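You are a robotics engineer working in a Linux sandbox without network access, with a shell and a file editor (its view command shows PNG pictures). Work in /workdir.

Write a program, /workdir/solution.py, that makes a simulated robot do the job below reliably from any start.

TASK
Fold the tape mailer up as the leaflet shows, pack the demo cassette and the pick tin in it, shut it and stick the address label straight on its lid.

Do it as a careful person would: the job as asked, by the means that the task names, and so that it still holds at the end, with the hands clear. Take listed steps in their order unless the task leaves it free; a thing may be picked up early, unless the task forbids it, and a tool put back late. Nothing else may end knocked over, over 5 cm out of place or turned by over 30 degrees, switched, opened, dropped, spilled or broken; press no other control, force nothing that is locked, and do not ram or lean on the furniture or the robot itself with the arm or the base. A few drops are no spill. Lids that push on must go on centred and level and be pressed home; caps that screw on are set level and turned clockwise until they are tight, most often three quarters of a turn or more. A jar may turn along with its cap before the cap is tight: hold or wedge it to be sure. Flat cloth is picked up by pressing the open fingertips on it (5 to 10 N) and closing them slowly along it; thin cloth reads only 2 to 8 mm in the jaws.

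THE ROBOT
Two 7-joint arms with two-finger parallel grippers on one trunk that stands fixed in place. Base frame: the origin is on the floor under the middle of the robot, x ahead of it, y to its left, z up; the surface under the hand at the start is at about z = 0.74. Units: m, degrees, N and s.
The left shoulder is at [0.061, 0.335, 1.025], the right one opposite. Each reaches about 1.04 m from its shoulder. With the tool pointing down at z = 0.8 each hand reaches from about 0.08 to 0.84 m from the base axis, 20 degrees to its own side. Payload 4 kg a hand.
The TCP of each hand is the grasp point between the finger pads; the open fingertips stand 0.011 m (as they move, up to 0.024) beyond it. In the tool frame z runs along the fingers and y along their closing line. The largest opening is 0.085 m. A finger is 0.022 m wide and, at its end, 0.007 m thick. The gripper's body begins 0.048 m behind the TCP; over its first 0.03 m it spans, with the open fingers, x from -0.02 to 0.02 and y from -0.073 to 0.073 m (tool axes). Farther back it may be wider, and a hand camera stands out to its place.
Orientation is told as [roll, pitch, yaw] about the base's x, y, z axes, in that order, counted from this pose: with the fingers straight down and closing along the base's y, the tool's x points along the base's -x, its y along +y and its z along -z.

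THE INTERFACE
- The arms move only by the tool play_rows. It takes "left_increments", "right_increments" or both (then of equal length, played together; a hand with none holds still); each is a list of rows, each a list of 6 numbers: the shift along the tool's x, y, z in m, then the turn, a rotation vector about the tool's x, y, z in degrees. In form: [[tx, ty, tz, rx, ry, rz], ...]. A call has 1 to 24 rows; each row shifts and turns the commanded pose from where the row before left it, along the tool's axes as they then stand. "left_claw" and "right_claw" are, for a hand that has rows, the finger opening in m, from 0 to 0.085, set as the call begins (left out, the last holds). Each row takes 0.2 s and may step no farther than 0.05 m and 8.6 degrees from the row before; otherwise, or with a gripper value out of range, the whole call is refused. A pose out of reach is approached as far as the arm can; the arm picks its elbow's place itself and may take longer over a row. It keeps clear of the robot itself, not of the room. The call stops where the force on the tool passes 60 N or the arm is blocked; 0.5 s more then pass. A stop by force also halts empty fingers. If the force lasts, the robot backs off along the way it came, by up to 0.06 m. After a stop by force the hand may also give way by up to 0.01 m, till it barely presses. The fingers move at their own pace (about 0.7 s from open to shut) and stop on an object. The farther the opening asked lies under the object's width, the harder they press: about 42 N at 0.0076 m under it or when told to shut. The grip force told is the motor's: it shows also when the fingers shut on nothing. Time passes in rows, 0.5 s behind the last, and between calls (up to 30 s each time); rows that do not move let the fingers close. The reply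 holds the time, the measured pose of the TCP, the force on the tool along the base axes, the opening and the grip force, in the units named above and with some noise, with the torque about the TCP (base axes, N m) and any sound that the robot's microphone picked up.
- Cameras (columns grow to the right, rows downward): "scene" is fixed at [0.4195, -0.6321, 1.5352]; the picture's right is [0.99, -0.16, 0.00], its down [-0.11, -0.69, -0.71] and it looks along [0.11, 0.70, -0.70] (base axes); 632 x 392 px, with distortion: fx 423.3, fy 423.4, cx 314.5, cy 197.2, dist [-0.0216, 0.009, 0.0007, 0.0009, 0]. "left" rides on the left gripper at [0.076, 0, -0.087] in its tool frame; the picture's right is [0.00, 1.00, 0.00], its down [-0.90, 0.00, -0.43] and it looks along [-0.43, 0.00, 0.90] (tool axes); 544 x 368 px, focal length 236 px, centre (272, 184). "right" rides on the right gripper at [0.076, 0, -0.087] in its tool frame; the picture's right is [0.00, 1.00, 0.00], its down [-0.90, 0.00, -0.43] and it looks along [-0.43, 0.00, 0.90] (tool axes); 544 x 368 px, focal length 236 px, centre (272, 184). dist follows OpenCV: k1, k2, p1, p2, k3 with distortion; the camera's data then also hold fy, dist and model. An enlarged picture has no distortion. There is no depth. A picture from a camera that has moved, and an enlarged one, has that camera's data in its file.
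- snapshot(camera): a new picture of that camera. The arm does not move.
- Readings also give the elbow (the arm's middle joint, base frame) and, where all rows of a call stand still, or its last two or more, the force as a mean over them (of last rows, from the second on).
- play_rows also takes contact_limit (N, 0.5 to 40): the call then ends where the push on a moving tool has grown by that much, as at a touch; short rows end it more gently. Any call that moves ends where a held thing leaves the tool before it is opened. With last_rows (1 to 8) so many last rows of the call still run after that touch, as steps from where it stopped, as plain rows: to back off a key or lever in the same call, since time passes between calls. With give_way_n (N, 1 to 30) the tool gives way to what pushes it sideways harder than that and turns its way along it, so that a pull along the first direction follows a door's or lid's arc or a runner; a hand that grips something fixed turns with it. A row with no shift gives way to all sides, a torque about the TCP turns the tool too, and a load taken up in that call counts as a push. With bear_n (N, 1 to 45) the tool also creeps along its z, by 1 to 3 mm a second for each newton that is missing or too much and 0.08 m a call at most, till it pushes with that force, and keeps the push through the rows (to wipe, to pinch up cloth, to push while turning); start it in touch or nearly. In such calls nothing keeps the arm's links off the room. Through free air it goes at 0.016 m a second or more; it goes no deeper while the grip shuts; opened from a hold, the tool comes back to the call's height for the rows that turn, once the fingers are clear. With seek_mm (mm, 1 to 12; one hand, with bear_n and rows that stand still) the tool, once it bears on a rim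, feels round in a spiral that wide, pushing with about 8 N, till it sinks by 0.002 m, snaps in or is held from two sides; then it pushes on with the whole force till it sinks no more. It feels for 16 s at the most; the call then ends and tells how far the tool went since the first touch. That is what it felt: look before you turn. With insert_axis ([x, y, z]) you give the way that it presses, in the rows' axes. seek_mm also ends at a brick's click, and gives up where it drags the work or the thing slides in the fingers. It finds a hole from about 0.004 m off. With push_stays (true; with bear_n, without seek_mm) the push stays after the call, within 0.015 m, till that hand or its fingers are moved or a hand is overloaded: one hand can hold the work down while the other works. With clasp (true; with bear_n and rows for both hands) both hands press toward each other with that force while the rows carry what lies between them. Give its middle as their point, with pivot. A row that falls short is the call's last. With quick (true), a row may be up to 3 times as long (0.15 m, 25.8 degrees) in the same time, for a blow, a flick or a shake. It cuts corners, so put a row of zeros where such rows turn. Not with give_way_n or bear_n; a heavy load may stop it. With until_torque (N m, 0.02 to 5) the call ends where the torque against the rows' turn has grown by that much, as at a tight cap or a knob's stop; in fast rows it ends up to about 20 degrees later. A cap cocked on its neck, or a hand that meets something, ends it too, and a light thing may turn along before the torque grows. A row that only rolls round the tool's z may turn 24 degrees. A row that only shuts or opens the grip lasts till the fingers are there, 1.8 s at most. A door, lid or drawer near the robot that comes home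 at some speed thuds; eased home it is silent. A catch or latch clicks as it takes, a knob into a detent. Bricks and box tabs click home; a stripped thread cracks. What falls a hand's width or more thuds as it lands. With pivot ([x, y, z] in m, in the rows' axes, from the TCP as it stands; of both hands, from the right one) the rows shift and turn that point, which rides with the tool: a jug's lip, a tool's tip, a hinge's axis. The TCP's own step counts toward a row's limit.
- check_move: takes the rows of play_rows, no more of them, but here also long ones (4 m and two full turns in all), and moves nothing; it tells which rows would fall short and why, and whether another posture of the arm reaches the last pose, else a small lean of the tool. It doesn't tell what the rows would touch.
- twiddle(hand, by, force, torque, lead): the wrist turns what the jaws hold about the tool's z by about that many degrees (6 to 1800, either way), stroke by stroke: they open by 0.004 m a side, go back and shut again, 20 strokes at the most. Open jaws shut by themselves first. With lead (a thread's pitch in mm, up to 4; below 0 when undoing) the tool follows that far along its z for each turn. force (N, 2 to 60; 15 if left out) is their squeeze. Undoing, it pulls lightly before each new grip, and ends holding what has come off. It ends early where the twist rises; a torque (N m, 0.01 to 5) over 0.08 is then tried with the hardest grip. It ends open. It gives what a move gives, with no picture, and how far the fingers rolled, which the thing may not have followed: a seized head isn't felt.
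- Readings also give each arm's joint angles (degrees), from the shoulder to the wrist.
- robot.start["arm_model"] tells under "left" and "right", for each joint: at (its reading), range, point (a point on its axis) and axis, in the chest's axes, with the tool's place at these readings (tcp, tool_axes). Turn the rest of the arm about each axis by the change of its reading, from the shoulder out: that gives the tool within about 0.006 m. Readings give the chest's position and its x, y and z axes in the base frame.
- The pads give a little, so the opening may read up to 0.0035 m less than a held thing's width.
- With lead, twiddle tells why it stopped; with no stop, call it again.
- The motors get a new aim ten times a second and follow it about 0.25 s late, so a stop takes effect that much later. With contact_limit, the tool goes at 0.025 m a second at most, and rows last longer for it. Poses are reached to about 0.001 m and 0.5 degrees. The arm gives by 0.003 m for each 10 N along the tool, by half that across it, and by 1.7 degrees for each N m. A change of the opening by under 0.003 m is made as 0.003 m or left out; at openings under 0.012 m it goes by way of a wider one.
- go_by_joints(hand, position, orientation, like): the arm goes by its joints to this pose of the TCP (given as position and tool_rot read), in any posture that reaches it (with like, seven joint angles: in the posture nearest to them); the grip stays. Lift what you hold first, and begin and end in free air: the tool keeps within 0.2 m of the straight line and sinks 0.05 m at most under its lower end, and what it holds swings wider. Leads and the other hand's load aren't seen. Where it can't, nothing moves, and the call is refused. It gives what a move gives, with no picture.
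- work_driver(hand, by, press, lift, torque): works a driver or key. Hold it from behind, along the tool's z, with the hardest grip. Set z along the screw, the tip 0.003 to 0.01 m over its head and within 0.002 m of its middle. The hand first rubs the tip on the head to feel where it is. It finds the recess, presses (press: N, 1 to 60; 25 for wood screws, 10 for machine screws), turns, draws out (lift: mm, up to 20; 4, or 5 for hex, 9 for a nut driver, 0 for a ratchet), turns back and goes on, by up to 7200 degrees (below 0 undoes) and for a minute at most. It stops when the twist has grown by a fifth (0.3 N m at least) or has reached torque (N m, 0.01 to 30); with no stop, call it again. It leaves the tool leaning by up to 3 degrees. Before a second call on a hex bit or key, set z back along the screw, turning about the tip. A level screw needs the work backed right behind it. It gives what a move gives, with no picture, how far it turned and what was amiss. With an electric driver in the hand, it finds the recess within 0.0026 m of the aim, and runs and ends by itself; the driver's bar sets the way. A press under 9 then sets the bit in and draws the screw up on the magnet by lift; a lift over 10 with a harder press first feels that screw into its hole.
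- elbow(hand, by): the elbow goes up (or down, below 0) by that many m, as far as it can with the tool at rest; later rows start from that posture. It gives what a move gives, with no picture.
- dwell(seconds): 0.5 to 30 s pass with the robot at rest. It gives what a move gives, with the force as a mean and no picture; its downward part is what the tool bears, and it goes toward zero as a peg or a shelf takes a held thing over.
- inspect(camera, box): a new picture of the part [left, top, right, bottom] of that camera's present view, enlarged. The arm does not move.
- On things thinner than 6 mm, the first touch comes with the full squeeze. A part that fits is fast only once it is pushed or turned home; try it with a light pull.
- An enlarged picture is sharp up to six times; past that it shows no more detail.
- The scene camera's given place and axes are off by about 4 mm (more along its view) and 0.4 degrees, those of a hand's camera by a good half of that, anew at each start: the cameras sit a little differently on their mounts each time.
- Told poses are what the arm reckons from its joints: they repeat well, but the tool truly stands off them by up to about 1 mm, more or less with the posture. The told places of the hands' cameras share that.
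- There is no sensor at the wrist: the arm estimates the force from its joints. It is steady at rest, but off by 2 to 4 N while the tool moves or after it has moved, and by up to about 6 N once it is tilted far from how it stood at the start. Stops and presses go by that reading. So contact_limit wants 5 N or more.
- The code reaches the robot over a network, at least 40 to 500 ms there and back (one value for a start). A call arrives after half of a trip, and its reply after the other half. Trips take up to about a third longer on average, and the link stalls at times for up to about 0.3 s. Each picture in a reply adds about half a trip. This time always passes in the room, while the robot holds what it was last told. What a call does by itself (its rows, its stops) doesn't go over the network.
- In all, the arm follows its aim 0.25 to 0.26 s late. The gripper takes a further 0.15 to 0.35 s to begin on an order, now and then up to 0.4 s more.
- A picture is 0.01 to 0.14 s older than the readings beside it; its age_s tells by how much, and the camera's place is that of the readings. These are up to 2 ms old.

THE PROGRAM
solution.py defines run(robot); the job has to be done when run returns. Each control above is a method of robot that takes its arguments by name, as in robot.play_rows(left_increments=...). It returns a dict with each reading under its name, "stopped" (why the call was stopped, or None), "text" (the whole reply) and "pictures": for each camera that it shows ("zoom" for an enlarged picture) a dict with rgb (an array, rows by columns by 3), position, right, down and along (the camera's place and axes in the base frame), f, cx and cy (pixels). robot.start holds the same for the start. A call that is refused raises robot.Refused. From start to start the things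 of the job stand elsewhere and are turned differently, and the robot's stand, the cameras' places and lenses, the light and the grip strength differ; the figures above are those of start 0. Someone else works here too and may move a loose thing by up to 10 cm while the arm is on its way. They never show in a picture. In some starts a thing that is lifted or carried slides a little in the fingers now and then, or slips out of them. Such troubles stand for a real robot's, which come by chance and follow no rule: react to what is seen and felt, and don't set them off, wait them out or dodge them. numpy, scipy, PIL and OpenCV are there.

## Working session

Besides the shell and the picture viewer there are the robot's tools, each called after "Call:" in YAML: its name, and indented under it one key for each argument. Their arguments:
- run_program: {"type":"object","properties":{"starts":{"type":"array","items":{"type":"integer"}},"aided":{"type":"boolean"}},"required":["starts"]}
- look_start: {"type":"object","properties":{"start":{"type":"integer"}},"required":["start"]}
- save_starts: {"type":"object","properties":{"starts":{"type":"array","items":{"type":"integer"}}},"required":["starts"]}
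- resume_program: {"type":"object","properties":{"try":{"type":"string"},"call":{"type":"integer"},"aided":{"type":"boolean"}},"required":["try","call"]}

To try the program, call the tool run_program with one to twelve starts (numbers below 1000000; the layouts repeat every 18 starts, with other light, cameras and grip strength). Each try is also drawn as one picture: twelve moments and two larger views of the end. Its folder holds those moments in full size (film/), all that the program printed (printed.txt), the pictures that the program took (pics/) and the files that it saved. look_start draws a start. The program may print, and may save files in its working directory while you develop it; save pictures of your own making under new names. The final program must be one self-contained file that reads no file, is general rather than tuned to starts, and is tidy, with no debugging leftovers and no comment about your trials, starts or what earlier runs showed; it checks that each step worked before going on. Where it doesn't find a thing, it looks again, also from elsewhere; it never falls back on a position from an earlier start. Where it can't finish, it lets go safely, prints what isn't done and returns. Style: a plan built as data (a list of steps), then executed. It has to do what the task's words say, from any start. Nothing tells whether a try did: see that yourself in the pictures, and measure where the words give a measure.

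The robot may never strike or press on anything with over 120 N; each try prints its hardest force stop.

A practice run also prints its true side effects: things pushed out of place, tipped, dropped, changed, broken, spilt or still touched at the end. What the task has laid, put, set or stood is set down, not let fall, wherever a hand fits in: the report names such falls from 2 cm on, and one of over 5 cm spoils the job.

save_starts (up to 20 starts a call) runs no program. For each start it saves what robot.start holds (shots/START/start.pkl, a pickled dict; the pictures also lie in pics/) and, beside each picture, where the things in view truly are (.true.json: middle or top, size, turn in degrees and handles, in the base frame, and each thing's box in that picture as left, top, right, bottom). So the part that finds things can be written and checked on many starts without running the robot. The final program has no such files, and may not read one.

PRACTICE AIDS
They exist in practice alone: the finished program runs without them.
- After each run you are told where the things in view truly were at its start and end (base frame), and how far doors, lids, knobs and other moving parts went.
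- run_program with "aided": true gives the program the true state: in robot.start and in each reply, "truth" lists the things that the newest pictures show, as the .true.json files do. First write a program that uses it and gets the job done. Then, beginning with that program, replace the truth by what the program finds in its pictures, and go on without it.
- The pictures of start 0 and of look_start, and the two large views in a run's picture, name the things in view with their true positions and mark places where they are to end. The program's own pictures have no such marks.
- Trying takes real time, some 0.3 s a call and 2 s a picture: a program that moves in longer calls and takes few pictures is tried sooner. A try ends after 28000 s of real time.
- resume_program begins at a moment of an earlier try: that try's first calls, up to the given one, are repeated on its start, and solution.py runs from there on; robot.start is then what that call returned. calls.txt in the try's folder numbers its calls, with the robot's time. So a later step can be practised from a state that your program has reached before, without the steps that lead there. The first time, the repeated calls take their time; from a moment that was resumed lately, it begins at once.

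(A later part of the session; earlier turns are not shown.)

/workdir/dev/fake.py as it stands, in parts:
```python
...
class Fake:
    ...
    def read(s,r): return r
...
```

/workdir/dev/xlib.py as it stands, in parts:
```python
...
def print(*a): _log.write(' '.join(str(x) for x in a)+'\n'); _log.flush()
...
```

```bash
cd /workdir/dev; python3 - <<'E'
import ast
src=''
defs={}
order=[]
for f in ['st2.py','st3.py','st4.py']:
    s=open(f).read(); t=ast.parse(s)
    for n in t.body:
        seg=ast.get_source_segment(s,n)
        name=getattr(n,'name',None) or seg[:30]
        if name in defs: order.remove(name)
        defs[name]=seg; order.append(name)
for n in order: print(defs[n])
E
echo -----; cat e48.py
```

```text
TIP=np.array([(x,y,z) for x,y,z in[(8,6.5,0),(11,6.5,-4),(11,13,-6.5)]])
def contact(B,point,n,up,cam,gap=0.0,finger=None):
    """fingertip (closed pair, or the one on the 'finger' side) touching the plane through point with normal n"""
    R=frame(-np.asarray(up,float),cam); n=unit(n); m=-n@R
    if finger is None: off=max(TIP@[abs(m[0]),abs(m[1]),m[2]])
    else:
        out=np.sign(R[:,1]@finger)*m[1]
        off=max(TIP@[abs(m[0]),max(out,0),m[2]])
    return tool(B,v3(point)+n*(off+1.25),up,cam,gap,None if finger is None else np.asarray(finger,float))
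def on(hinge,u,r,a):
    """point and outer normal of a flap lifted by a"""
    u=v3(u); return v3(hinge)+u*r*cs(a)+Z*r*sn(a),u*sn(a)-Z*cs(a)
FRONT=[0,-1,0]
def back_path(B,h):
    s=SIDE[h]; u=np.array([0,1.,0]); cam=[s,0,0]; g=.04
    return [contact(B,*on((0,49,1.2),u,r,a),tilted(u,t),cam,g,u) for r,a,t in[(190,100,8),(175,110,10),(150,120,14),(120,130,16),(100,138,16),(100,144,16)]]
def ear_pose(B,s,q,a,wall,r=31,z=24,tilt=42,fw=0):
    """q=-1 front ear, +1 back ear"""
    up_w=np.array([0,q*cs(wall),sn(wall)]); inn=np.array([0,-q*sn(wall),cs(wall)]); x=np.array([s,0,0.])
    p=np.array([s*80,q*49,1.2])+up_w*z+(x*cs(a)+inn*sn(a))*r
    return contact(B,p,x*sn(a)-inn*cs(a),lean(s*tilt,fw),FRONT)
def roll_paths(B,s,g=.045):
    u=np.array([s,0,0.]); f=-u
    C=lambda H,r,a,t:contact(B,*on((s*H[0],0,H[1]),u,r,a),tilted(u,t),FRONT,g,f)
    P=[C((83.5,1.2),103,a,45) for a in(30,45,60,75,90)]+[C((82,56.7),r,a,45) for r,a in[(44,110),(40,130),(36,150),(32,170)]]
    O=lambda z,t,g:tool(B,(s*85,0,z),lean(s*t,-10*(45-t)/45),FRONT,g,u)
    return P,[O(25,45,g),O(21,35,g),O(19,24,g)],O(21,10,.026),O(22,0,.009)
def ang(b,t=''): b.snap('left'); b.snap('right'); b.angles(t)
def side(b,h,lk=True):
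    s=SIDE[h]; B=b.B; u=np.array([s,0,0.]); g=.045; y=-4
    LK=lambda n:look(b,n+str(s),(s*70,0,50),.12) if lk else None
    y=-24; g1=.03; t=10; L=114.5; F=Flap(B,(s*83.5,y),(s,0),L,FRONT)
    b.go(h,[F.jaw(L+7,80,t,g1),F.jaw(L+7,9,t,g1)],claw=g1,v=.045)
    b.go(h,F.jaw(L+7,-.7,t,g1),v=.006); b.go(h,F.jaw(L-6,-.5,t,g1),v=.004); e(b,h,'in')
    shift=float(np.clip(F.across(b,h)-4.2,-3,3))
    J=lambda q,i,dz=1:F.jaw(shift+57+57.5*cs(q)-i,57.5*sn(q)-dz,t,g1)
    b.go(h,[J(q,6) for q in(4,8,14,22,30,38,45)]+[J(52,6,2),J(60,5,5),J(70,3,10),J(80,1,21)]); LK('f')
    G=lambda r,p:tool(B,(s*(83.5+60*cs(r)+35*cs(p)),y,1.2+60*sn(r)+35*sn(p)),tilted(u,90-p),FRONT)
    b.go(h,[G(1,80)]*3,claw=0); e(b,h,'pinch')
    b.go(h,[G(r,80+r*.3) for r in range(10,81,10)]); e(b,h,'raised'); LK('g')
    P,Q,c,d=roll_paths(B,s)
    up=lambda P,d,dz=0:(P[0]-P[1][:,2]*d+Z*dz,P[1])
    U=lambda x,z,t:tool(B,(s*x,-2,z),tilted(u,t),FRONT,g,-u)
    b.go(h,[G(70,98),G(58,90),G(48,80),up(G(45,75),.04),U(170,115,15),U(168,68,22)],claw=g); LK('h')
    b.go(h,[U(83.5+95*cs(a)+10,95*sn(a),np.interp(a,[45,90],[22,42])) for a in(54,66,78,90,100)]); LK('i')
    b.go(h,P[6:]); e(b,h,'over'); LK('j')
    b.go(h,Q); e(b,h,'down'); LK('k')
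    b.go(h,[c,c],claw=.026); e(b,h,'26'); LK('l')
def nudge(b,h):
    s=SIDE[h]; B=b.B
    T=lambda x,y,z,fw=0:tool(B,(s*x,y,z),lean(s*42,fw),FRONT)
    b.go(h,[T(120,-20,90),T(110,-95,80),T(62,-95,42),T(62,-58,42),T(62,-95,44),T(110,-95,80)],claw=0); look(b,'nf',(s*70,0,50),.12)
    b.go(h,[T(150,0,100,-10),T(150,115,90,-10),T(95,115,85,-10),T(95,57,92,-5),T(95,95,95,-10),T(150,95,95,-10),T(170,0,100)]); look(b,'nb',(s*70,0,50),.12)
def carry(b,h,p1):
    s=SIDE[h]; B=locate(b); w=b.truth['tape mailer front wall']['now']
    G=lambda B,z,y=-49: tool(B,(24,y,z),Z,[s,0,0],.0)
    y=-49-35*cs(w)
    b.go(h,[G(B,110,y-25),G(B,70,y-25),G(B,66,y-3),G(B,26,y+2)],claw=.035,v=.04); b.go(h,[G(B,26)]*3,claw=0); e(b,h,'pinch')
    m=b.truth['tape mailer']; p0=np.array([*m['centre'][:2],m['yaw']])
    b.go(h,[G(Box(q[:2],q[2]),26.5) for q in np.linspace(p0,p1,5)[1:]],w=8,v=.02)
    B=Box(p1[:2],p1[2]); b.go(h,[G(B,26,-52)]*3,claw=.03); b.go(h,[G(B,66,-54),G(B,70,-75),G(B,100,-75)]); return locate(b)
def up(P,d,dz=0): return P[0]-P[1][:,2]*d+Z*dz,P[1]
def need(b,part,lo,hi=999):
    b.snap('scene'); t=b.fresh.get('tape mailer '+part); b.angles('need')
    if t and not lo<=t['now']<=hi: raise Exception(part)
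def press_wall(b,h,A,hinge,u,target=147,first=156):
    a=first; B=b.B
    for i in range(4):
        b.go(h,A(a),v=.01); b.read(b.r.dwell(seconds=1))
        p=b.pose(h)[0]; q=np.arange(120,175,.25); n=[B.R@on(hinge,u,1,x)[1] for x in q]
        now=q[np.argmin([abs((A(x)[0]-p)@m) for x,m in zip(q,n)])]; print('press',a,now,b.last[h+'_force'])
        if i<3: a=min(a+1.3*(target-now),172)
def ears(b,h):
    s=SIDE[h]; B=b.B
    for q in(-1,1):
        E=lambda a,w,r=31,z=13:ear_pose(B,s,q,a,w,r=r,z=z,fw=-8*(q>0),tilt=48 if q>0 else 42)
        a0=E(-30,86,36)
        b.go(h,[up(a0,.06,.05),up(a0,.05),a0],claw=0,v=.04)
        P=[E(a,w,r) for a,w,r in zip((-10,10,30,50,70,90,110,130,143),(87,90,90,90,89,88,86,84,82),(36,35,33,31,31,31,31,31,31))]
        b.go(h,P); b.read(b.r.dwell(seconds=3)); e(b,h,'ear'); look(b,'e%d%d'%(s,q),(s*70,0,30),.1)
        b.go(h,[P[6],P[5],E(60,84),up(E(60,84),.05),up(E(60,84),.06,.05)])
def bear(b,h,hold,n=25):
    b.go(h,[hold[0],hold[1]],v=.04,claw=0); b.go(h,hold[2],v=.008); e(b,h,'bear'); b.keep={h:hold[2]}
def back_wall(b,h='right'):
    o=OTHER[h]; s=SIDE[h]; B=b.B; cam=[s,0,0]; u=np.array([0,1.,0]); x=0
    x=12*s; hold=holder(B,o,(-24*s,168),lean(-40*s,-12),FRONT); F=Flap(B,(x,199),(0,1),48.6,cam)
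    b.move(**{o:[tool(B,(-100*s,20,150),lean(-35*s,-10),FRONT),hold[0]],h:[F.jaw(-60,150,9,.03),F.jaw(55,100,9,.03)],o[0]+'c':0,h[0]+'c':.03},v=.045)
    bear(b,o,hold); B=locate(b); flip(b,h,Flap(B,(x,199),(0,1),48.6,cam)); look(b,'f',(0,150,30),.12)
    G=lambda a,p,r=150:tool(B,(x,49+r*cs(a)+25*cs(p),1.2+r*sn(a)+25*sn(p)),tilted(u,90-p),cam)
    b.go(h,G(0,80)); b.claw(h,0); e(b,h,'pinch')
    if b.last[h+'_finger_gap']<.001: raise Exception('no tuck')
    h2=holder(B,o,(-115*s,-24),lean(-45*s,0),FRONT)
    b.go(o,[hold[1],up(hold[1],0,.03),up(h2[1],0,.03)],v=.045); b.go(o,h2[1]); b.go(o,h2[2],v=.008); b.keep={o:h2[2]}; e(b,o,'hold'); B=locate(b)
    b.go(h,[G(a,80+max(0,a-60)*.3,150.5) for a in(4,8,14,22,30,40,50,60,70,80,90)]); e(b,h,'90'); look(b,'g',(0,30,70),.17)
    b.go(h,[G(a,80+max(0,a-60)*.3) for a in(75,60)]); b.go(h,[G(60,82)]*2+[up(G(60,82),.05)],claw=.04)
    F=Flap(B,(0,49),(0,1),198.6,cam); A=lambda r,a:contact(B,*on((0,49,1.2),u,r,a),tilted(u,12),cam) if a>=100 else F.tip(r*cs(a)+12,r*sn(a),np.interp(a,[50,90],[18,12]))
    b.go(h,[F.tip(170,205,15),F.tip(170,205,15),F.tip(160,150,18),F.tip(135,98,18)],claw=0); look(b,'h',(0,50,70),.17); B=b.B
    P=[A(138,a) for a in(50,64,78,90,100,110,118)]+[A(120,124),A(95,128),A(70,130),A(46,132),A(46,142),A(46,152)]
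    b.go(h,P); e(b,h,'back'); b.read(b.r.dwell(seconds=4)); look(b,'i',(0,20,70),.15)
    b.go(h,P[-2:3:-1]+[A(138,90),F.tip(45,140,12),F.tip(55,230,12)]); look(b,'j',(0,50,70),.15); e(b,o)
    return h2
def flip(b,h,F,g=.03,t=10,i=7,L=None):
    L=L or F.L; H=F.L-L
    b.go(h,[F.jaw(H+L+7,60,t,g),F.jaw(H+L+7,9,t,g)],claw=g,v=.045)
    b.go(h,F.jaw(H+L+7,-.5,t,g),v=.006); b.go(h,F.jaw(H+L-5,-.5,t,g),v=.004); e(b,h,'in')
    H+=float(np.clip(F.across(b,h)-3.4,-3,3))
    J=lambda q,i:F.jaw(H+(L-i)*cs(q),(L-i)*sn(q)+np.interp(q,[0,20],[-.5,1.5]),t,g)
    b.go(h,[J(q,i) for q in(2,6,10,15,21)]+[J(28,i-1),J(35,i-2),J(43,i-3)]); e(b,h,'43'); ang(b,'43')
    K=lambda q,d:F.jaw(H+L*cs(q)-d*sn(t),1.2+L*sn(q)-d*cs(t),t,g)
    b.go(h,[F.jaw(H+L*cs(43)+6,L*sn(43)+3,t,g),F.jaw(H+L+8,L*sn(43),t,g),F.jaw(H+L+8,4,t,g)]); ang(b,'rest')
    b.go(h,[K(q,d) for q,d in((16,10),(26,9),(36,8),(46,8),(55,8),(64,10),(72,15),(82,24))]); e(b,h,'82')
def back_over(b,h='right'):
    o=OTHER[h]; s=SIDE[h]; B=locate(b); cam=[s,0,0]; u=np.array([0,1.,0])
    F=Flap(B,(0,49),(0,1),198.6,cam); A=lambda r,a:contact(B,*on((0,49,1.2),u,r,a),tilted(u,12),cam) if a>=100 else F.tip(r*cs(a)+12,r*sn(a),np.interp(a,[50,90],[18,12]))
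    b.go(h,[F.tip(150,205,12),F.tip(195,150,14),F.tip(185,70,18),F.tip(155,50,20)],claw=0,v=.04)
    P=[A(138,a) for a in(28,40,52,64,78,90,100,110,118)]+[A(120,124),A(95,128),A(70,130),A(46,132),A(46,142),A(46,152)]
    b.go(h,P); e(b,h,'back'); b.read(b.r.dwell(seconds=4)); look(b,'i',(0,20,70),.15)
    b.go(h,P[-2:5:-1]+[A(138,90),F.tip(45,140,12),F.tip(55,230,12)]); look(b,'j',(0,50,70),.15); e(b,o)
def click(b,h,leave,lk=True,free=None):
    o=OTHER[h]; s=SIDE[h]; B=b.B; b.heard=False
    LK=lambda n:look(b,n+str(s),(s*70,0,40),.1) if lk else None
    T=lambda x,y,z,t:tool(B,(s*x,y,z),lean(0,-t),FRONT)
    def R(x,z,fw=13):
        p,Q=touch(B,(s*x,13,z),Z,lean(-s*48,-fw),FRONT); d=SH[o]-p; d[2]=0
        return p+unit(d)*.00035*max(0,59-z),Q
    b.go(h,[T(72,-4,28,12),T(71,-19,37,31)],claw=.028); b.go(h,[T(76,-19,37,31)]*3,claw=.015); e(b,h,'19')
    if free: b.go(o,[free[0]]*3+[free[1]],claw=.03)
    b.go(o,leave+[R(40,76,17),R(85.5,72,13),R(85.5,66)],v=.04,claw=0); b.keep={}
    for i,x in enumerate((85.5,84,82.5,86.5)):
        b.go(o,[R(x,65),R(x,55),R(x,44)],v=.005); e(b,o,'press'); LK('n%d'%i)
        if b.heard: break
        b.go(h,[T(78.5,-19,37,31)]*3,claw=.005); e(b,h,'squeezed'); LK('o%d'%i)
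        if b.heard: break
        b.go(h,[T(77,-19,37,31)]*3,claw=.014); e(b,h,'14'); LK('p%d'%i)
        if b.heard: break
        b.go(h,[T(78.5,-19,37,31)]*3,claw=.005); e(b,h,'squeezed'); LK('q%d'%i)
        if b.heard: break
        b.go(h,[T(78,-19,37,31)]*3,claw=.022); e(b,h,'22'); LK('qq%d'%i)
        if b.heard: break
        b.go(h,[T(77,-19,37,31)]*3,claw=.013); b.go(o,R(x,65),v=.01)
    b.go(o,[R(x,68),R(60,70,17),R(0,80,24),R(-80,100,24)]); LK('r')
    if not b.heard: raise Exception('no click')
def clamp(b,h,to=None,press=6):
    s=SIDE[h]; B=b.B
    T=lambda y,z,t,B=B:tool(B,(s*80.4,y,z),lean(0,-t),FRONT)
    b.go(h,[T(-19,37,31)]*2+[T(-8,31,14)],claw=.024); b.go(h,[T(-8,31,14)]*3,claw=0); e(b,h,'clamp')
    if to is not None: B=b.B=Box(to[:2],to[2]); b.go(h,T(-8,31.5,14,B),v=.02)
    P=T(-8,31-press,14,B); b.go(h,P,v=.005); b.keep={h:P}; e(b,h,'held')
    return [T(-8,31,14,B),up(T(-8,31,14,B),.05)]
def wrap(a): return (a+180)%360-180
def pack_cassette(b,h,c,yaw,B):
    """c: centre of the standing cassette"""
    az=min((yaw,yaw+180,yaw-180),key=lambda a:abs(a-SIDE[h]*0)); C=Box(c,az,c[2]+.035); D=13
    G=lambda z,g=.017:tool(C,(0,0,z),Z,[1,0,0],g)
    b.go(h,[G(70),G(25)],claw=.05,v=.045); b.go(h,G(-D),v=.02); b.go(h,[G(-D)]*3,claw=0); e(b,h,'cassette')
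    b.go(h,[G(-D+20),G(100)],v=.03)
    cam=[1 if az>0 else -1,0,0]
    def held(lean_,dy=0,dz=0):
        y=46-8.5*cs(lean_)-(70-D)*sn(lean_)+dy; z=2.5+8.5*sn(lean_)+(70-D)*cs(lean_)+dz
        return tool(B,(0,y,z),tilted((0,-1),lean_),cam,.017)
    def prop(th,d,t=20,g=.04):
        y=47-17*sn(th)-70*cs(th)+d*sn(t); z=2.5+70*sn(th)-d*cs(t)
        return tool(B,(0,y,z),tilted((0,-1),t),cam,g,np.array([0,-1.,0]))
    b.go(h,[held(10,-70,120),held(26,-25,75),held(26,-14,35),held(26,-3,10)],v=.04); b.go(h,held(26,0,0),v=.008); e(b,h,'stood'); look(b,'a',r=.12)
    b.go(h,[prop(64,D,26,.017)]*3,claw=.04); look(b,'b',r=.12)
    b.go(h,[prop(th,d,t) for th,d,t in((52,12,24),(42,11,21),(34,10,18),(27,9,16))],v=.008); e(b,h,'low'); look(b,'c',r=.12)
    b.go(h,prop(27,-12,16),v=.008); look(b,'d',r=.12); b.go(h,prop(27,-80,16),v=.04)
def pack_tin(b,h,c,yaw,B):
    az=min((yaw+90*k for k in range(-3,4)),key=abs); w=.04 if round((az-yaw)/90)%2==0 else .058; C=Box(c,az,c[2]-.009)
    G=lambda C,p:tool(C,p,lean(12,0),[1,0,0],w)
    b.go(h,[G(C,(0,0,130)),G(C,(0,0,40))],claw=w+.025,v=.045); b.go(h,G(C,(0,0,6)),v=.02); b.go(h,[G(C,(0,0,6))]*3,claw=0); e(b,h,'tin')
    P=lambda y,z:tool(B,(0,y,z),lean(0,-12),FRONT,w)
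    b.go(h,[G(C,(0,0,30)),G(C,(0,0,110)),P(-40,110),P(-10,70),P(2,34)],v=.04); b.go(h,P(2,25.5),v=.006); e(b,h,'set')
    b.go(h,[P(2,25.5)]*2,claw=w+.012); b.go(h,[P(-8,70),P(-40,130)],v=.04)
def grab(b,h,to=None,press=6,y=-14):
    s=SIDE[h]; B=b.B
    T=lambda z,B=B:tool(B,(s*80.4,y,z),lean(0,-16),FRONT)
    b.go(h,[up(T(33),.09),up(T(33),.035)],claw=.032,v=.045); b.go(h,T(33)); b.go(h,[T(33)]*3,claw=0); e(b,h,'clamp')
    if to is not None: B=b.B=Box(to[:2],to[2]); b.go(h,T(33.5,B),v=.02)
    P=T(33-press,B); b.go(h,P,v=.005); b.keep={h:P}; e(b,h,'held')
    return [T(33,B),up(T(33,B),.05),up(T(33,B),.09)]
def ungrab(b,h,leave):
    b.go(h,leave[0]); b.go(h,[leave[0]]*2+leave[1:],claw=.032,v=.04); b.keep={}
def wing(b,h,top=150):
    s=SIDE[h]; B=b.B
    def W(a,r=33,z=93):
        p=np.array([s*(72.5+r*cs(a)),50.3-r*sn(a),z]); n=np.array([s*sn(a),cs(a),0])
        return contact(B,p,n,lean(s*45,-np.interp(a,[60,130],[0,16])),FRONT)
    a0=W(-18)
    b.go(h,[up(a0,.06,.06),up(a0,.05),a0],claw=0,v=.04)
    b.go(h,[W(a) for a in(-5,8,20,35)]); look(b,'w0%d'%s,(s*50,20,90),.12)
    b.go(h,[W(a) for a in(50,70,90,110,130,top)]); b.read(b.r.dwell(seconds=3)); e(b,h,'wing'); look(b,'w1%d'%s,(s*50,20,90),.12)
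    b.go(h,[W(a) for a in(125,100,75)]+[up(W(70),.05),up(W(70),.06,.05)]); look(b,'w2%d'%s,(s*50,20,90),.12)
def edge_hold(b,h,y=0):
    s=SIDE[h]; B=b.B; u=np.array([s,0,0.]); g=.03
    def P(z):
        p,R=tool(B,(s*81.5,y,55.5+z),tilted(u,55),FRONT,g,-u); d=SH[h]-p; d[2]=0
        return p+unit(d)*.00035*max(0,-z),R
    b.go(h,[up(P(10),.05,.02),P(8)],claw=g,v=.045); b.go(h,P(-11),v=.006); b.keep={h:P(-11)}; e(b,h,'edge')
    return [P(8),up(P(10),.05,.02)]
def lidpt(lam,tau,r=None,d=None,x=0):
    L=np.array([0,-sn(lam),cs(lam)]); H=np.array([x,48.4,56.6]); a=lam+tau
    if r is None: return H+L*(95-d),np.array([0,cs(lam),sn(lam)])
    return H+L*95+np.array([0,-sn(a),cs(a)])*r,np.array([0,cs(a),sn(a)])
def tuck_down(b,h,edge=36.5,top=118):
    s=SIDE[h]; B=b.B; x=s*10; LK=lambda n:(b.snap(OTHER[h],n+'h'),look(b,n,(0,10,90),.13))
    P=lambda y,z:tool(B,(x,y,z),Z,FRONT)
    E=lambda a,dy=0:P(49.6-48.6*sn(a)+dy,151.6+48.6*cs(a)-1)
    d=edge-(49.6-48.6*sn(18))
    b.go(h,[P(edge,240),P(edge,206)],claw=0,v=.04); b.snap(h,'tip')
    b.go(h,[P(edge,196),P(edge-2,193)]+[E(a,d*(90-a)/70) for a in(38,50,62,76,90)],v=.008); e(b,h,'90'); LK('t0')
    b.go(h,[contact(B,*lidpt(-1,a,40,x=x),Z,FRONT) for a in(103,top)],v=.008); b.read(b.r.dwell(seconds=2)); LK('t1')
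    b.go(h,[E(90),E(60),P(10,215)],v=.02); LK('t2')
def shut(b,h):
    s=SIDE[h]; B=b.B; cam=[s,0,0]; x=-s*15; f=np.array([0,-1.,0]); LK=lambda n:(b.snap(OTHER[h],n+'h'),look(b,n,(0,10,90),.13))
    D=lambda lam,d,t,g=.058:contact(B,*lidpt(lam,0,d=d,x=x),tilted(f,t),cam,g,-f)
    T=lambda lam,tau,t,r,g=.04:contact(B,*lidpt(lam,tau,r,x=x),tilted(f,t),cam,g,f)
    def cage(lam,tau,g,r=35):
        E,m=lidpt(lam,tau,r,x=x); H,n=lidpt(lam,0,d=95); F=E+m*1.25
        for t in np.arange(-45,50,.5):
            c=np.array([0,cs(t),sn(t)]); G=F+c*g*1000
            if min((G-H)@n,(G+c*6.5-H)@n)-1.25>0: break
        print('cage',lam,tau,t,np.round(F))
        return T(lam,tau,t,r,g)
    a0=T(0,52,-22,39)
    b.go(h,[up(a0,0,.04),a0],claw=.04,v=.04)
    b.go(h,[T(l,a,t,r) for l,a,t,r in((1,70,-26,39),(2,86,-30,38),(2,100,-33,37))]+[cage(2,116,.04)],v=.015); LK('a')
    b.go(h,[cage(l,116,.04) for l in(10,19,28)],v=.015); LK('b')
    b.go(h,[cage(l,116,.049) for l in(31,38,45)],v=.015,claw=.049); LK('c')
    b.go(h,[cage(l,a,.058,r) for l,a,r in((48,116,35),(55,116,34),(62,114,33),(68,111,31))],v=.012,claw=.058); e(b,h,'67'); LK('e')
    b.go(h,[D(70,46,0),D(74,36,-10),D(81,28,-14),D(93,24,-14)],v=.015); e(b,h,'92'); LK('f')
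    b.go(h,up(D(92,24,-14),.0,.06),v=.015); LK('g')
def lab(b,t=''):
    l=b.truth['address label']; print(t,{k:v for k,v in l.items() if k not in('name','box','size')})
def label_grip(L,al,be=0,phi=8,g=0,back=0,z=0,pivot=(28,-19,0)):
    """the hand at the label's free corner; al tips it about the short side, be about the long side"""
    Q=rot([0,-1,0],al)@rot([-1,0,0],be); U=Q@[cs(phi),-sn(phi),0]; cam=Q@[sn(phi),cs(phi),0]
    p=np.array(pivot)+Q@(np.array([28,-19,0])-pivot)+Z*z+U*back
    return tool(L,p,U,cam,g)
-----
def run(robot):
    b=Bot(robot); B=b.B=Box((.448,.06),90); L=Box((.46,-.27),-75,.816); h='right'; o='left'
    P=lambda al=4,be=10,**k:label_grip(L,al,be,**k)
    b.move(left=[tool(B,(130,0,160),lean(25,0),FRONT)],right=[tool(L,(60,-80,60),tilted((1,-.5),60),[.3,1,1])],v=.045,lc=0,rc=.02)
    b.go(h,[P(12,g=.02,back=30,z=40),P(g=.02,back=30)],v=.04); b.st(q=1)
    LK=lambda n:(b.zoom('scene',b.pose(h)[0]+b.pose(h)[1][:,2]*.05,.06,n+'s'),b.snap(o,n+'l'),b.snap(h,n+'r'),lab(b,n),e(b,h),e(b,o))
    b.go(h,P(g=.02),v=.01)
    b.go(h,[P()]*3,claw=0); LK('a')
    b.go(h,[P(4,18,z=8),P(4,22,z=20),P(4,15,z=40)],v=.004); LK('b')
    T=Box(B.P(20,0,0),270,.74+.056); Q=lambda al=26,**k:label_grip(T,al,0,pivot=(-40,0,0),**k)
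    b.go(h,[P(15,0,z=70),Q(z=50),Q(z=15)],v=.025); LK('c'); b.st(q=1)
    b.go(h,Q(z=-1),v=.004); LK('d')
    F=lambda x,y,z:touch(B,(x,y,56+z),Z,lean(25,0),FRONT)
    b.go(o,[F(52,0,40),F(52,0,8)],v=.03); b.go(o,F(52,0,-2),v=.003); LK('e')
    b.go(h,[Q(z=-1)]*3,claw=.014); LK('f')
    b.go(h,[Q(z=-1,back=30)],v=.004); LK('g')
    b.go(h,[Q(z=30,back=80)],v=.03); LK('h')
    b.go(o,F(52,0,30),v=.01); LK('i')
```

```bash
cd /workdir/dev; for i in 33 34 35 36 37 38 39 40 41 42 43 44 45; do echo "--- e$i"; cat e$i.py; done | cut -c1-260; cat mk.sh last.sh last2.sh mont.py
```

```text
--- e33
def run(robot):
    b=Bot(robot); B=carry(b,'left',np.array([.562,.038,90])); h='left'; o='right'; b.go(h,[tool(B,(100,-54,130),lean(10,0),[1,-1,0])]); hold=back_wall(b); need(b,'back wall',80); B=locate(b)
    b.go(h,[hold[1],hold[0]],v=.045)
    b.move(left=tool(B,(100,-40,130),lean(20,0),FRONT),right=tool(B,(-170,60,260),lean(-20,0),[-1,-1,0]),v=.045)
    B=carry(b,'left',np.array([.42,.03,90]))
    hold=holder(B,'right',(-20,-8),lean(-38,-10),FRONT)
    b.move(left=[tool(B,(100,-54,120),lean(10,0),[1,-1,0]),tool(B,(150,-60,120),lean(30,0),FRONT),tool(B,(160,-70,110),lean(42,0),FRONT)],right=[tool(B,(-170,-8,170),lean(-38,-10),FRONT),hold[0],hold[0]],rc=0,lc=0,v=.045); bear(b,o,hold); B=locate(b)
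    ears(b,h); B=locate(b); nudge(b,h); need(b,'right back ear',78); B=locate(b); e(b,o); side(b,h,False); need(b,'right outer wall',80)
    s=1; LK=lambda n:look(b,n+str(s),(s*70,0,50),.1)
    T=lambda x,y,z,t:tool(B,(s*x,y,z),lean(0,-t),FRONT)
    b.claw(h,.03); b.go(h,[T(74,0,28,10),T(74,25,28,44)]); e(b,h,'tilted'); LK('m')
    b.claw(h,.018); b.go(h,T(77.5,25,26,44)); e(b,h,'18'); LK('n')
    for i,z in enumerate((15,9,4,0)):
        b.go(h,T(77.5,25,z,44),v=.003); e(b,h,'down'); LK('o%d'%i)
        if b.last['left_force'][2]>22: break
    b.claw(h,.006); e(b,h,'6'); LK('p')
    b.claw(h,.03); e(b,h,'open'); b.go(h,T(76,25,35,44)); LK('q'); e(b,o)
--- e34
def run(robot):
    b=Bot(robot); B=locate(b); h='left'; o='right'; hold=back_wall(b); need(b,'back wall',80); B=locate(b)
    b.go(h,[hold[1],hold[0]],v=.045)
    b.move(left=tool(B,(100,-40,130),lean(20,0),FRONT),right=tool(B,(-170,60,260),lean(-20,0),[-1,-1,0]),v=.045)
    B=carry(b,'left',np.array([.42,.03,90]))
    hold=holder(B,'right',(-20,-8),lean(-38,-10),FRONT)
    b.move(left=[tool(B,(100,-54,120),lean(10,0),[1,-1,0]),tool(B,(150,-60,120),lean(30,0),FRONT),tool(B,(160,-70,110),lean(42,0),FRONT)],right=[tool(B,(-170,-8,170),lean(-38,-10),FRONT),hold[0],hold[0]],rc=0,lc=0,v=.045); bear(b,o,hold); B=locate(b)
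    ears(b,h); B=locate(b); nudge(b,h); need(b,'right back ear',78); B=locate(b); e(b,o); side(b,h,False); need(b,'right outer wall',80)
    s=1; LK=lambda n:look(b,n+str(s),(s*70,0,50),.1)
    T=lambda x,y,z,t:tool(B,(s*x,y,z),lean(0,-t),FRONT)
    b.claw(h,.03); b.go(h,[T(74,0,28,10),T(74,25,28,44)]); e(b,h,'tilted'); LK('m')
    b.claw(h,.018); b.go(h,T(77.5,25,26,44)); e(b,h,'18'); LK('n')
    for i,z in enumerate((15,9,4,0)):
        b.go(h,T(77.5,25,z,44),v=.003); e(b,h,'down'); LK('o%d'%i)
        if b.last['left_force'][2]>22: break
    b.claw(h,.006); e(b,h,'6'); LK('p')
    b.claw(h,.03); e(b,h,'open'); b.go(h,T(76,25,35,44)); LK('q'); e(b,o)
--- e35
def run(robot):
    b=Bot(robot); B=locate(b); h='left'; o='right'; hold=holder(B,h,(115,-24),lean(45,0),FRONT); b.go(h,hold[2],v=.008); b.keep={h:hold[2]}; back_over(b); need(b,'back wall',80); need(b,'tuck flap',-50,45); B=locate(b)
    b.go(h,[hold[1],hold[0]],v=.045)
    b.move(left=tool(B,(100,-70,130),lean(20,0),FRONT),right=tool(B,(-170,60,260),lean(-20,0),[-1,-1,0]),v=.045)
    B=carry(b,'left',np.array([.42,.03,90]))
    hold=holder(B,'right',(-20,-8),lean(-38,-10),FRONT)
    b.move(left=[tool(B,(100,-74,120),lean(10,0),[1,-1,0]),tool(B,(150,-60,120),lean(30,0),FRONT),tool(B,(160,-70,110),lean(42,0),FRONT)],right=[tool(B,(-170,-8,170),lean(-38,-10),FRONT),hold[0],hold[0]],rc=0,lc=0,v=.045); bear(b,o,hold); B=locate(b)
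    ears(b,h); B=locate(b); nudge(b,h); need(b,'right back ear',78); B=locate(b); e(b,o); side(b,h,False); need(b,'right outer wall',80)
    s=1; LK=lambda n:look(b,n+str(s),(s*70,0,50),.1)
    T=lambda x,y,z,t:tool(B,(s*x,y,z),lean(0,-t),FRONT)
    b.claw(h,.03); b.go(h,[T(74,0,28,10),T(74,25,28,44)]); e(b,h,'tilted'); LK('m')
    b.claw(h,.018); b.go(h,T(77.5,25,26,44)); e(b,h,'18'); LK('n')
    for i,z in enumerate((15,9,4,0)):
        b.go(h,T(77.5,25,z,44),v=.003); e(b,h,'down'); LK('o%d'%i)
        if b.last['left_force'][2]>22: break
    b.claw(h,.006); e(b,h,'6'); LK('p')
    b.claw(h,.03); e(b,h,'open'); b.go(h,T(76,25,35,44)); LK('q'); e(b,o)
--- e36
def run(robot):
    b=Bot(robot); B=locate(b); h='left'; o='right'
    hold=holder(B,'right',(-20,-8),lean(-38,-10),FRONT)
    b.move(left=[tool(B,(100,-74,120),lean(10,0),[1,-1,0]),tool(B,(150,-60,120),lean(30,0),FRONT),tool(B,(160,-70,110),lean(42,0),FRONT)],right=[tool(B,(-170,-8,170),lean(-38,-10),FRONT),hold[0],hold[0]],rc=0,lc=0,v=.045); bear(b,o,hold); B=locate(b)
    ears(b,h); B=locate(b); nudge(b,h); need(b,'right back ear',78); B=locate(b); e(b,o); side(b,h,False); need(b,'right outer wall',80)
    s=1; LK=lambda n:look(b,n+str(s),(s*70,0,50),.1)
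    T=lambda x,y,z,t:tool(B,(s*x,y,z),lean(0,-t),FRONT)
    b.claw(h,.03); b.go(h,[T(74,0,28,10),T(74,25,28,44)]); e(b,h,'tilted'); LK('m')
    b.claw(h,.018); b.go(h,T(77.5,25,26,44)); e(b,h,'18'); LK('n')
    for i,z in enumerate((15,9,4,0)):
        b.go(h,T(77.5,25,z,44),v=.003); e(b,h,'down'); LK('o%d'%i)
        if b.last['left_force'][2]>22: break
    b.claw(h,.006); e(b,h,'6'); LK('p')
    b.claw(h,.03); e(b,h,'open'); b.go(h,T(76,25,35,44)); LK('q'); e(b,o)
--- e37
def run(robot):
    b=Bot(robot); h='left'; o='right'; s=1; b.B=B=Box((.419,.029),90)
    hold=holder(B,'right',(-20,-8),lean(-38,-10),FRONT); b.cmd[o]=hold[2]
    LK=lambda n:look(b,n+str(s),(s*70,0,40),.1)
    O=lambda y,z,t,fw,g,x=85:tool(B,(s*x,y,z),lean(s*t,-fw),FRONT,g,np.array([s,0,0.]))
    Pn=lambda x,z,y=-20,t=50:touch(B,(s*x,y,z),Z,lean(-s*t,0),FRONT)
    b.go(h,[O(0,23,14,7,.03),O(0,26,33,5,.03)],claw=.03); b.go(h,[O(13,27,33,5,.025)]*2,claw=.025); e(b,h,'tilted'); LK('m')
    b.go(o,[hold[1],touch(B,(0,-12,14),Z,lean(-40,-8),FRONT),Pn(40,16,t=47)]); e(b,o,'in'); LK('n')
    b.go(o,[Pn(52,11),Pn(62,6),Pn(70,5),Pn(76,5)],v=.01); e(b,o,'pinned'); e(b,h); LK('o')
    x=76+s*err(b,o)[0]; print('x',x)
    p=Pn(x,-10); d=SH[o]-p[0]; d[2]=0
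    b.go(o,[Pn(76,1),(p[0]+unit(d)*.004+B.R@[s*.002,0,0],p[1])],v=.006); e(b,o,'pressed'); b.keep={o:b.cmd[o]}
    b.go(h,[O(13,27,33,5,.04,88)]*2+[up(O(13,27,33,5,.04,88),.06)],claw=.04); e(b,o); LK('p')
    T=lambda z,x=80:touch(B,(s*x,0,z),Z,lean(s*42,-5),FRONT)
    b.go(h,[T(85,95),T(75)],claw=0); b.go(h,T(66))
    for i,z in enumerate((56,50,44,38)):
        b.go(h,T(z),v=.003); e(b,h,'down'); e(b,o); LK('q%d'%i)
        if b.last['left_force'][2]>38: break
    b.go(h,T(80)); LK('r'); b.go(o,[Pn(x,6),Pn(x-25,20)]); LK('s')
--- e38
def run(robot):
    b=Bot(robot); h='left'; o='right'; s=1; b.B=B=Box((.419,.029),90)
    hold=holder(B,'right',(-20,-8),lean(-38,-10),FRONT); b.cmd[o]=hold[2]
    click(b,h,hold)
    b.claw(h,.03); b.go(h,up(b.cmd[h],.07)); look(b,'s',(0,0,40),.12)
--- e39
def run(robot):
    b=Bot(robot); h='left'; o='right'; s=1; b.B=B=Box((.419,.029),90)
    hold=holder(B,'right',(-20,-8),lean(-38,-10),FRONT); b.cmd[o]=hold[2]
    click(b,h,hold); B=locate(b); b.st(q=1)
    h,o=o,h; s=-1
    hold=holder(B,o,(20,-8),lean(38,-10),FRONT)
    b.move(right=[tool(B,(-100,-30,130),lean(-42,-10),FRONT),tool(B,(-160,-70,110),lean(-42,0),FRONT)],left=[tool(B,(100,-30,130),lean(25,-20),FRONT),hold[0]],rc=0,lc=0,v=.045); bear(b,o,hold); B=locate(b)
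    ears(b,h); B=locate(b); side(b,h,False); need(b,'left outer wall',80); click(b,h,hold); look(b,'z',r=.2)
--- e40
def run(robot):
    b=Bot(robot); h='left'; o='right'; s=1; b.B=B=Box((.419,.029),90)
    hold=holder(B,'right',(-20,-8),lean(-38,-10),FRONT); b.cmd[o]=hold[2]
    click(b,h,[hold[1],touch(B,(-10,12,50),Z,lean(-48,-15),FRONT)]); B=locate(b); b.st(q=1)
    leave=clamp(b,h); B=locate(b)
    h,o=o,h; s=-1
    b.go(h,[tool(B,(-160,-70,110),lean(-42,0),FRONT)],v=.045)
    ears(b,h); B=locate(b); side(b,h,True); need(b,'left outer wall',80)
    b.go(o,[leave[0]]*3+[leave[1]],claw=.03)
    click(b,h,[touch(B,(40,0,100),Z,lean(30,-20),FRONT),touch(B,(10,12,85),Z,lean(48,-20),FRONT)]); look(b,'z',r=.2)
--- e41
def run(robot):
    b=Bot(robot); h='right'; o='left'; s=-1; B=locate(b)
    b.go(h,[tool(B,(-120,-40,130),lean(-42,-10),FRONT)],v=.045)
    leave=clamp(b,o,(.42,.115,90)); B=locate(b)
    ears(b,h); B=locate(b); side(b,h,True); need(b,'left outer wall',80)
    b.go(o,[leave[0]]*3+[leave[1]],claw=.03)
    click(b,h,[touch(B,(40,0,100),Z,lean(30,-20),FRONT),touch(B,(10,12,85),Z,lean(48,-20),FRONT)]); look(b,'z',r=.2)
--- e42
def run(robot):
    b=Bot(robot); h='right'; o='left'; s=-1; B=Box((.42,.115),90)
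    T=lambda y,z,t,B=B:tool(B,(80.4,y,z),lean(0,-t),FRONT)
    b.cmd[o]=T(-8,25,14); b.keep={o:b.cmd[o]}; leave=[T(-8,31,14),up(T(-8,31,14),.05)]; b.B=B=Box((.421,.115),90)
    click(b,h,[touch(B,(40,0,100),Z,lean(30,-20),FRONT),touch(B,(10,12,85),Z,lean(48,-20),FRONT)],free=leave)
    T=lambda x,y,z,t:tool(B,(s*x,y,z),lean(0,-t),FRONT)
    b.go(h,[T(80,-19,37,31)]*3+[up(T(80,-19,37,31),.07)],claw=.025); look(b,'z',r=.2)
--- e43
def run(robot):
    b=Bot(robot); B=locate(b)
    b.move(left=[tool(B,(120,-20,170),lean(20,-10),FRONT)],right=[tool(B,(-220,-30,200),lean(-10,-10),FRONT)],v=.045)
    pack_cassette(b,'left',(.575,.369,.786),9,B); B=locate(b); print(b.truth['demo cassette'])
    pack_tin(b,'left',(.587,.3,.76),9,B); look(b,'z',r=.12); print(b.truth['demo cassette'],b.truth['pick tin'])
--- e44
def run(robot):
    b=Bot(robot); B=locate(b)
    b.move(left=[tool(B,(150,-30,150),lean(30,-10),FRONT)],right=[tool(B,(-100,-40,150),lean(-10,-10),FRONT)],v=.045)
    L=grab(b,'right',(.45,.06,90)); B=locate(b); wing(b,'left'); ungrab(b,'right',L); B=locate(b)
    b.move(left=[tool(B,(130,-30,150),lean(10,-15),FRONT)],right=[tool(B,(-150,-30,150),lean(-30,-10),FRONT)],v=.045)
    L=grab(b,'left'); B=locate(b); wing(b,'right'); ungrab(b,'left',L); look(b,'z',(0,20,90),.15)
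--- e45
def run(robot):
    b=Bot(robot); B=locate(b)
    b.move(left=[tool(B,(170,-20,150),lean(40,-10),FRONT)],right=[tool(B,(-110,0,230),lean(-10,0),FRONT)],v=.045)
    L=edge_hold(b,'left'); B=locate(b); tuck_down(b,'right'); shut(b,'right'); b.go('left',L); b.read(b.r.dwell(seconds=10)); look(b,'z',(0,0,50),.13)
#!/bin/bash
cat /workdir/dev/xlib.py /workdir/dev/st.py /workdir/dev/st2.py /workdir/dev/st3.py st4.py $1 > /workdir/solution.py
#!/bin/bash
cut -c1-260 $(ls -td /workdir/runs/*|head -1)/log.txt
#!/bin/bash
/workdir/dev/last.sh | sed -E 's/[+-](backear|frontear|inner|outer|walltop)=[0-9-]+ ?//g'
import sys,glob,os
from PIL import Image,ImageDraw
d=sorted(glob.glob('/workdir/runs/*'),key=os.path.getmtime)[-1] if sys.argv[1]=='-' else sys.argv[1]
cols=int(sys.argv[2]); W=int(sys.argv[3]); fs=[]
for a in sys.argv[4:]: fs+=sorted(glob.glob(d+'/'+a+'.png'))
H=int(W*0.65); M=Image.new('RGB',(W*cols,H*((len(fs)+cols-1)//cols)))
for i,f in enumerate(fs):
    im=Image.open(f).convert('RGB'); k=min(W/im.width,H/im.height); im=im.resize((int(im.width*k),int(im.height*k)),Image.LANCZOS)
    ImageDraw.Draw(im).text((3,3),os.path.basename(f)[:-4],fill=(255,255,0)); M.paste(im,(i%cols*W,i//cols*H))
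if fs: M.save('/tmp/a.png'); print(d,len(fs))
```

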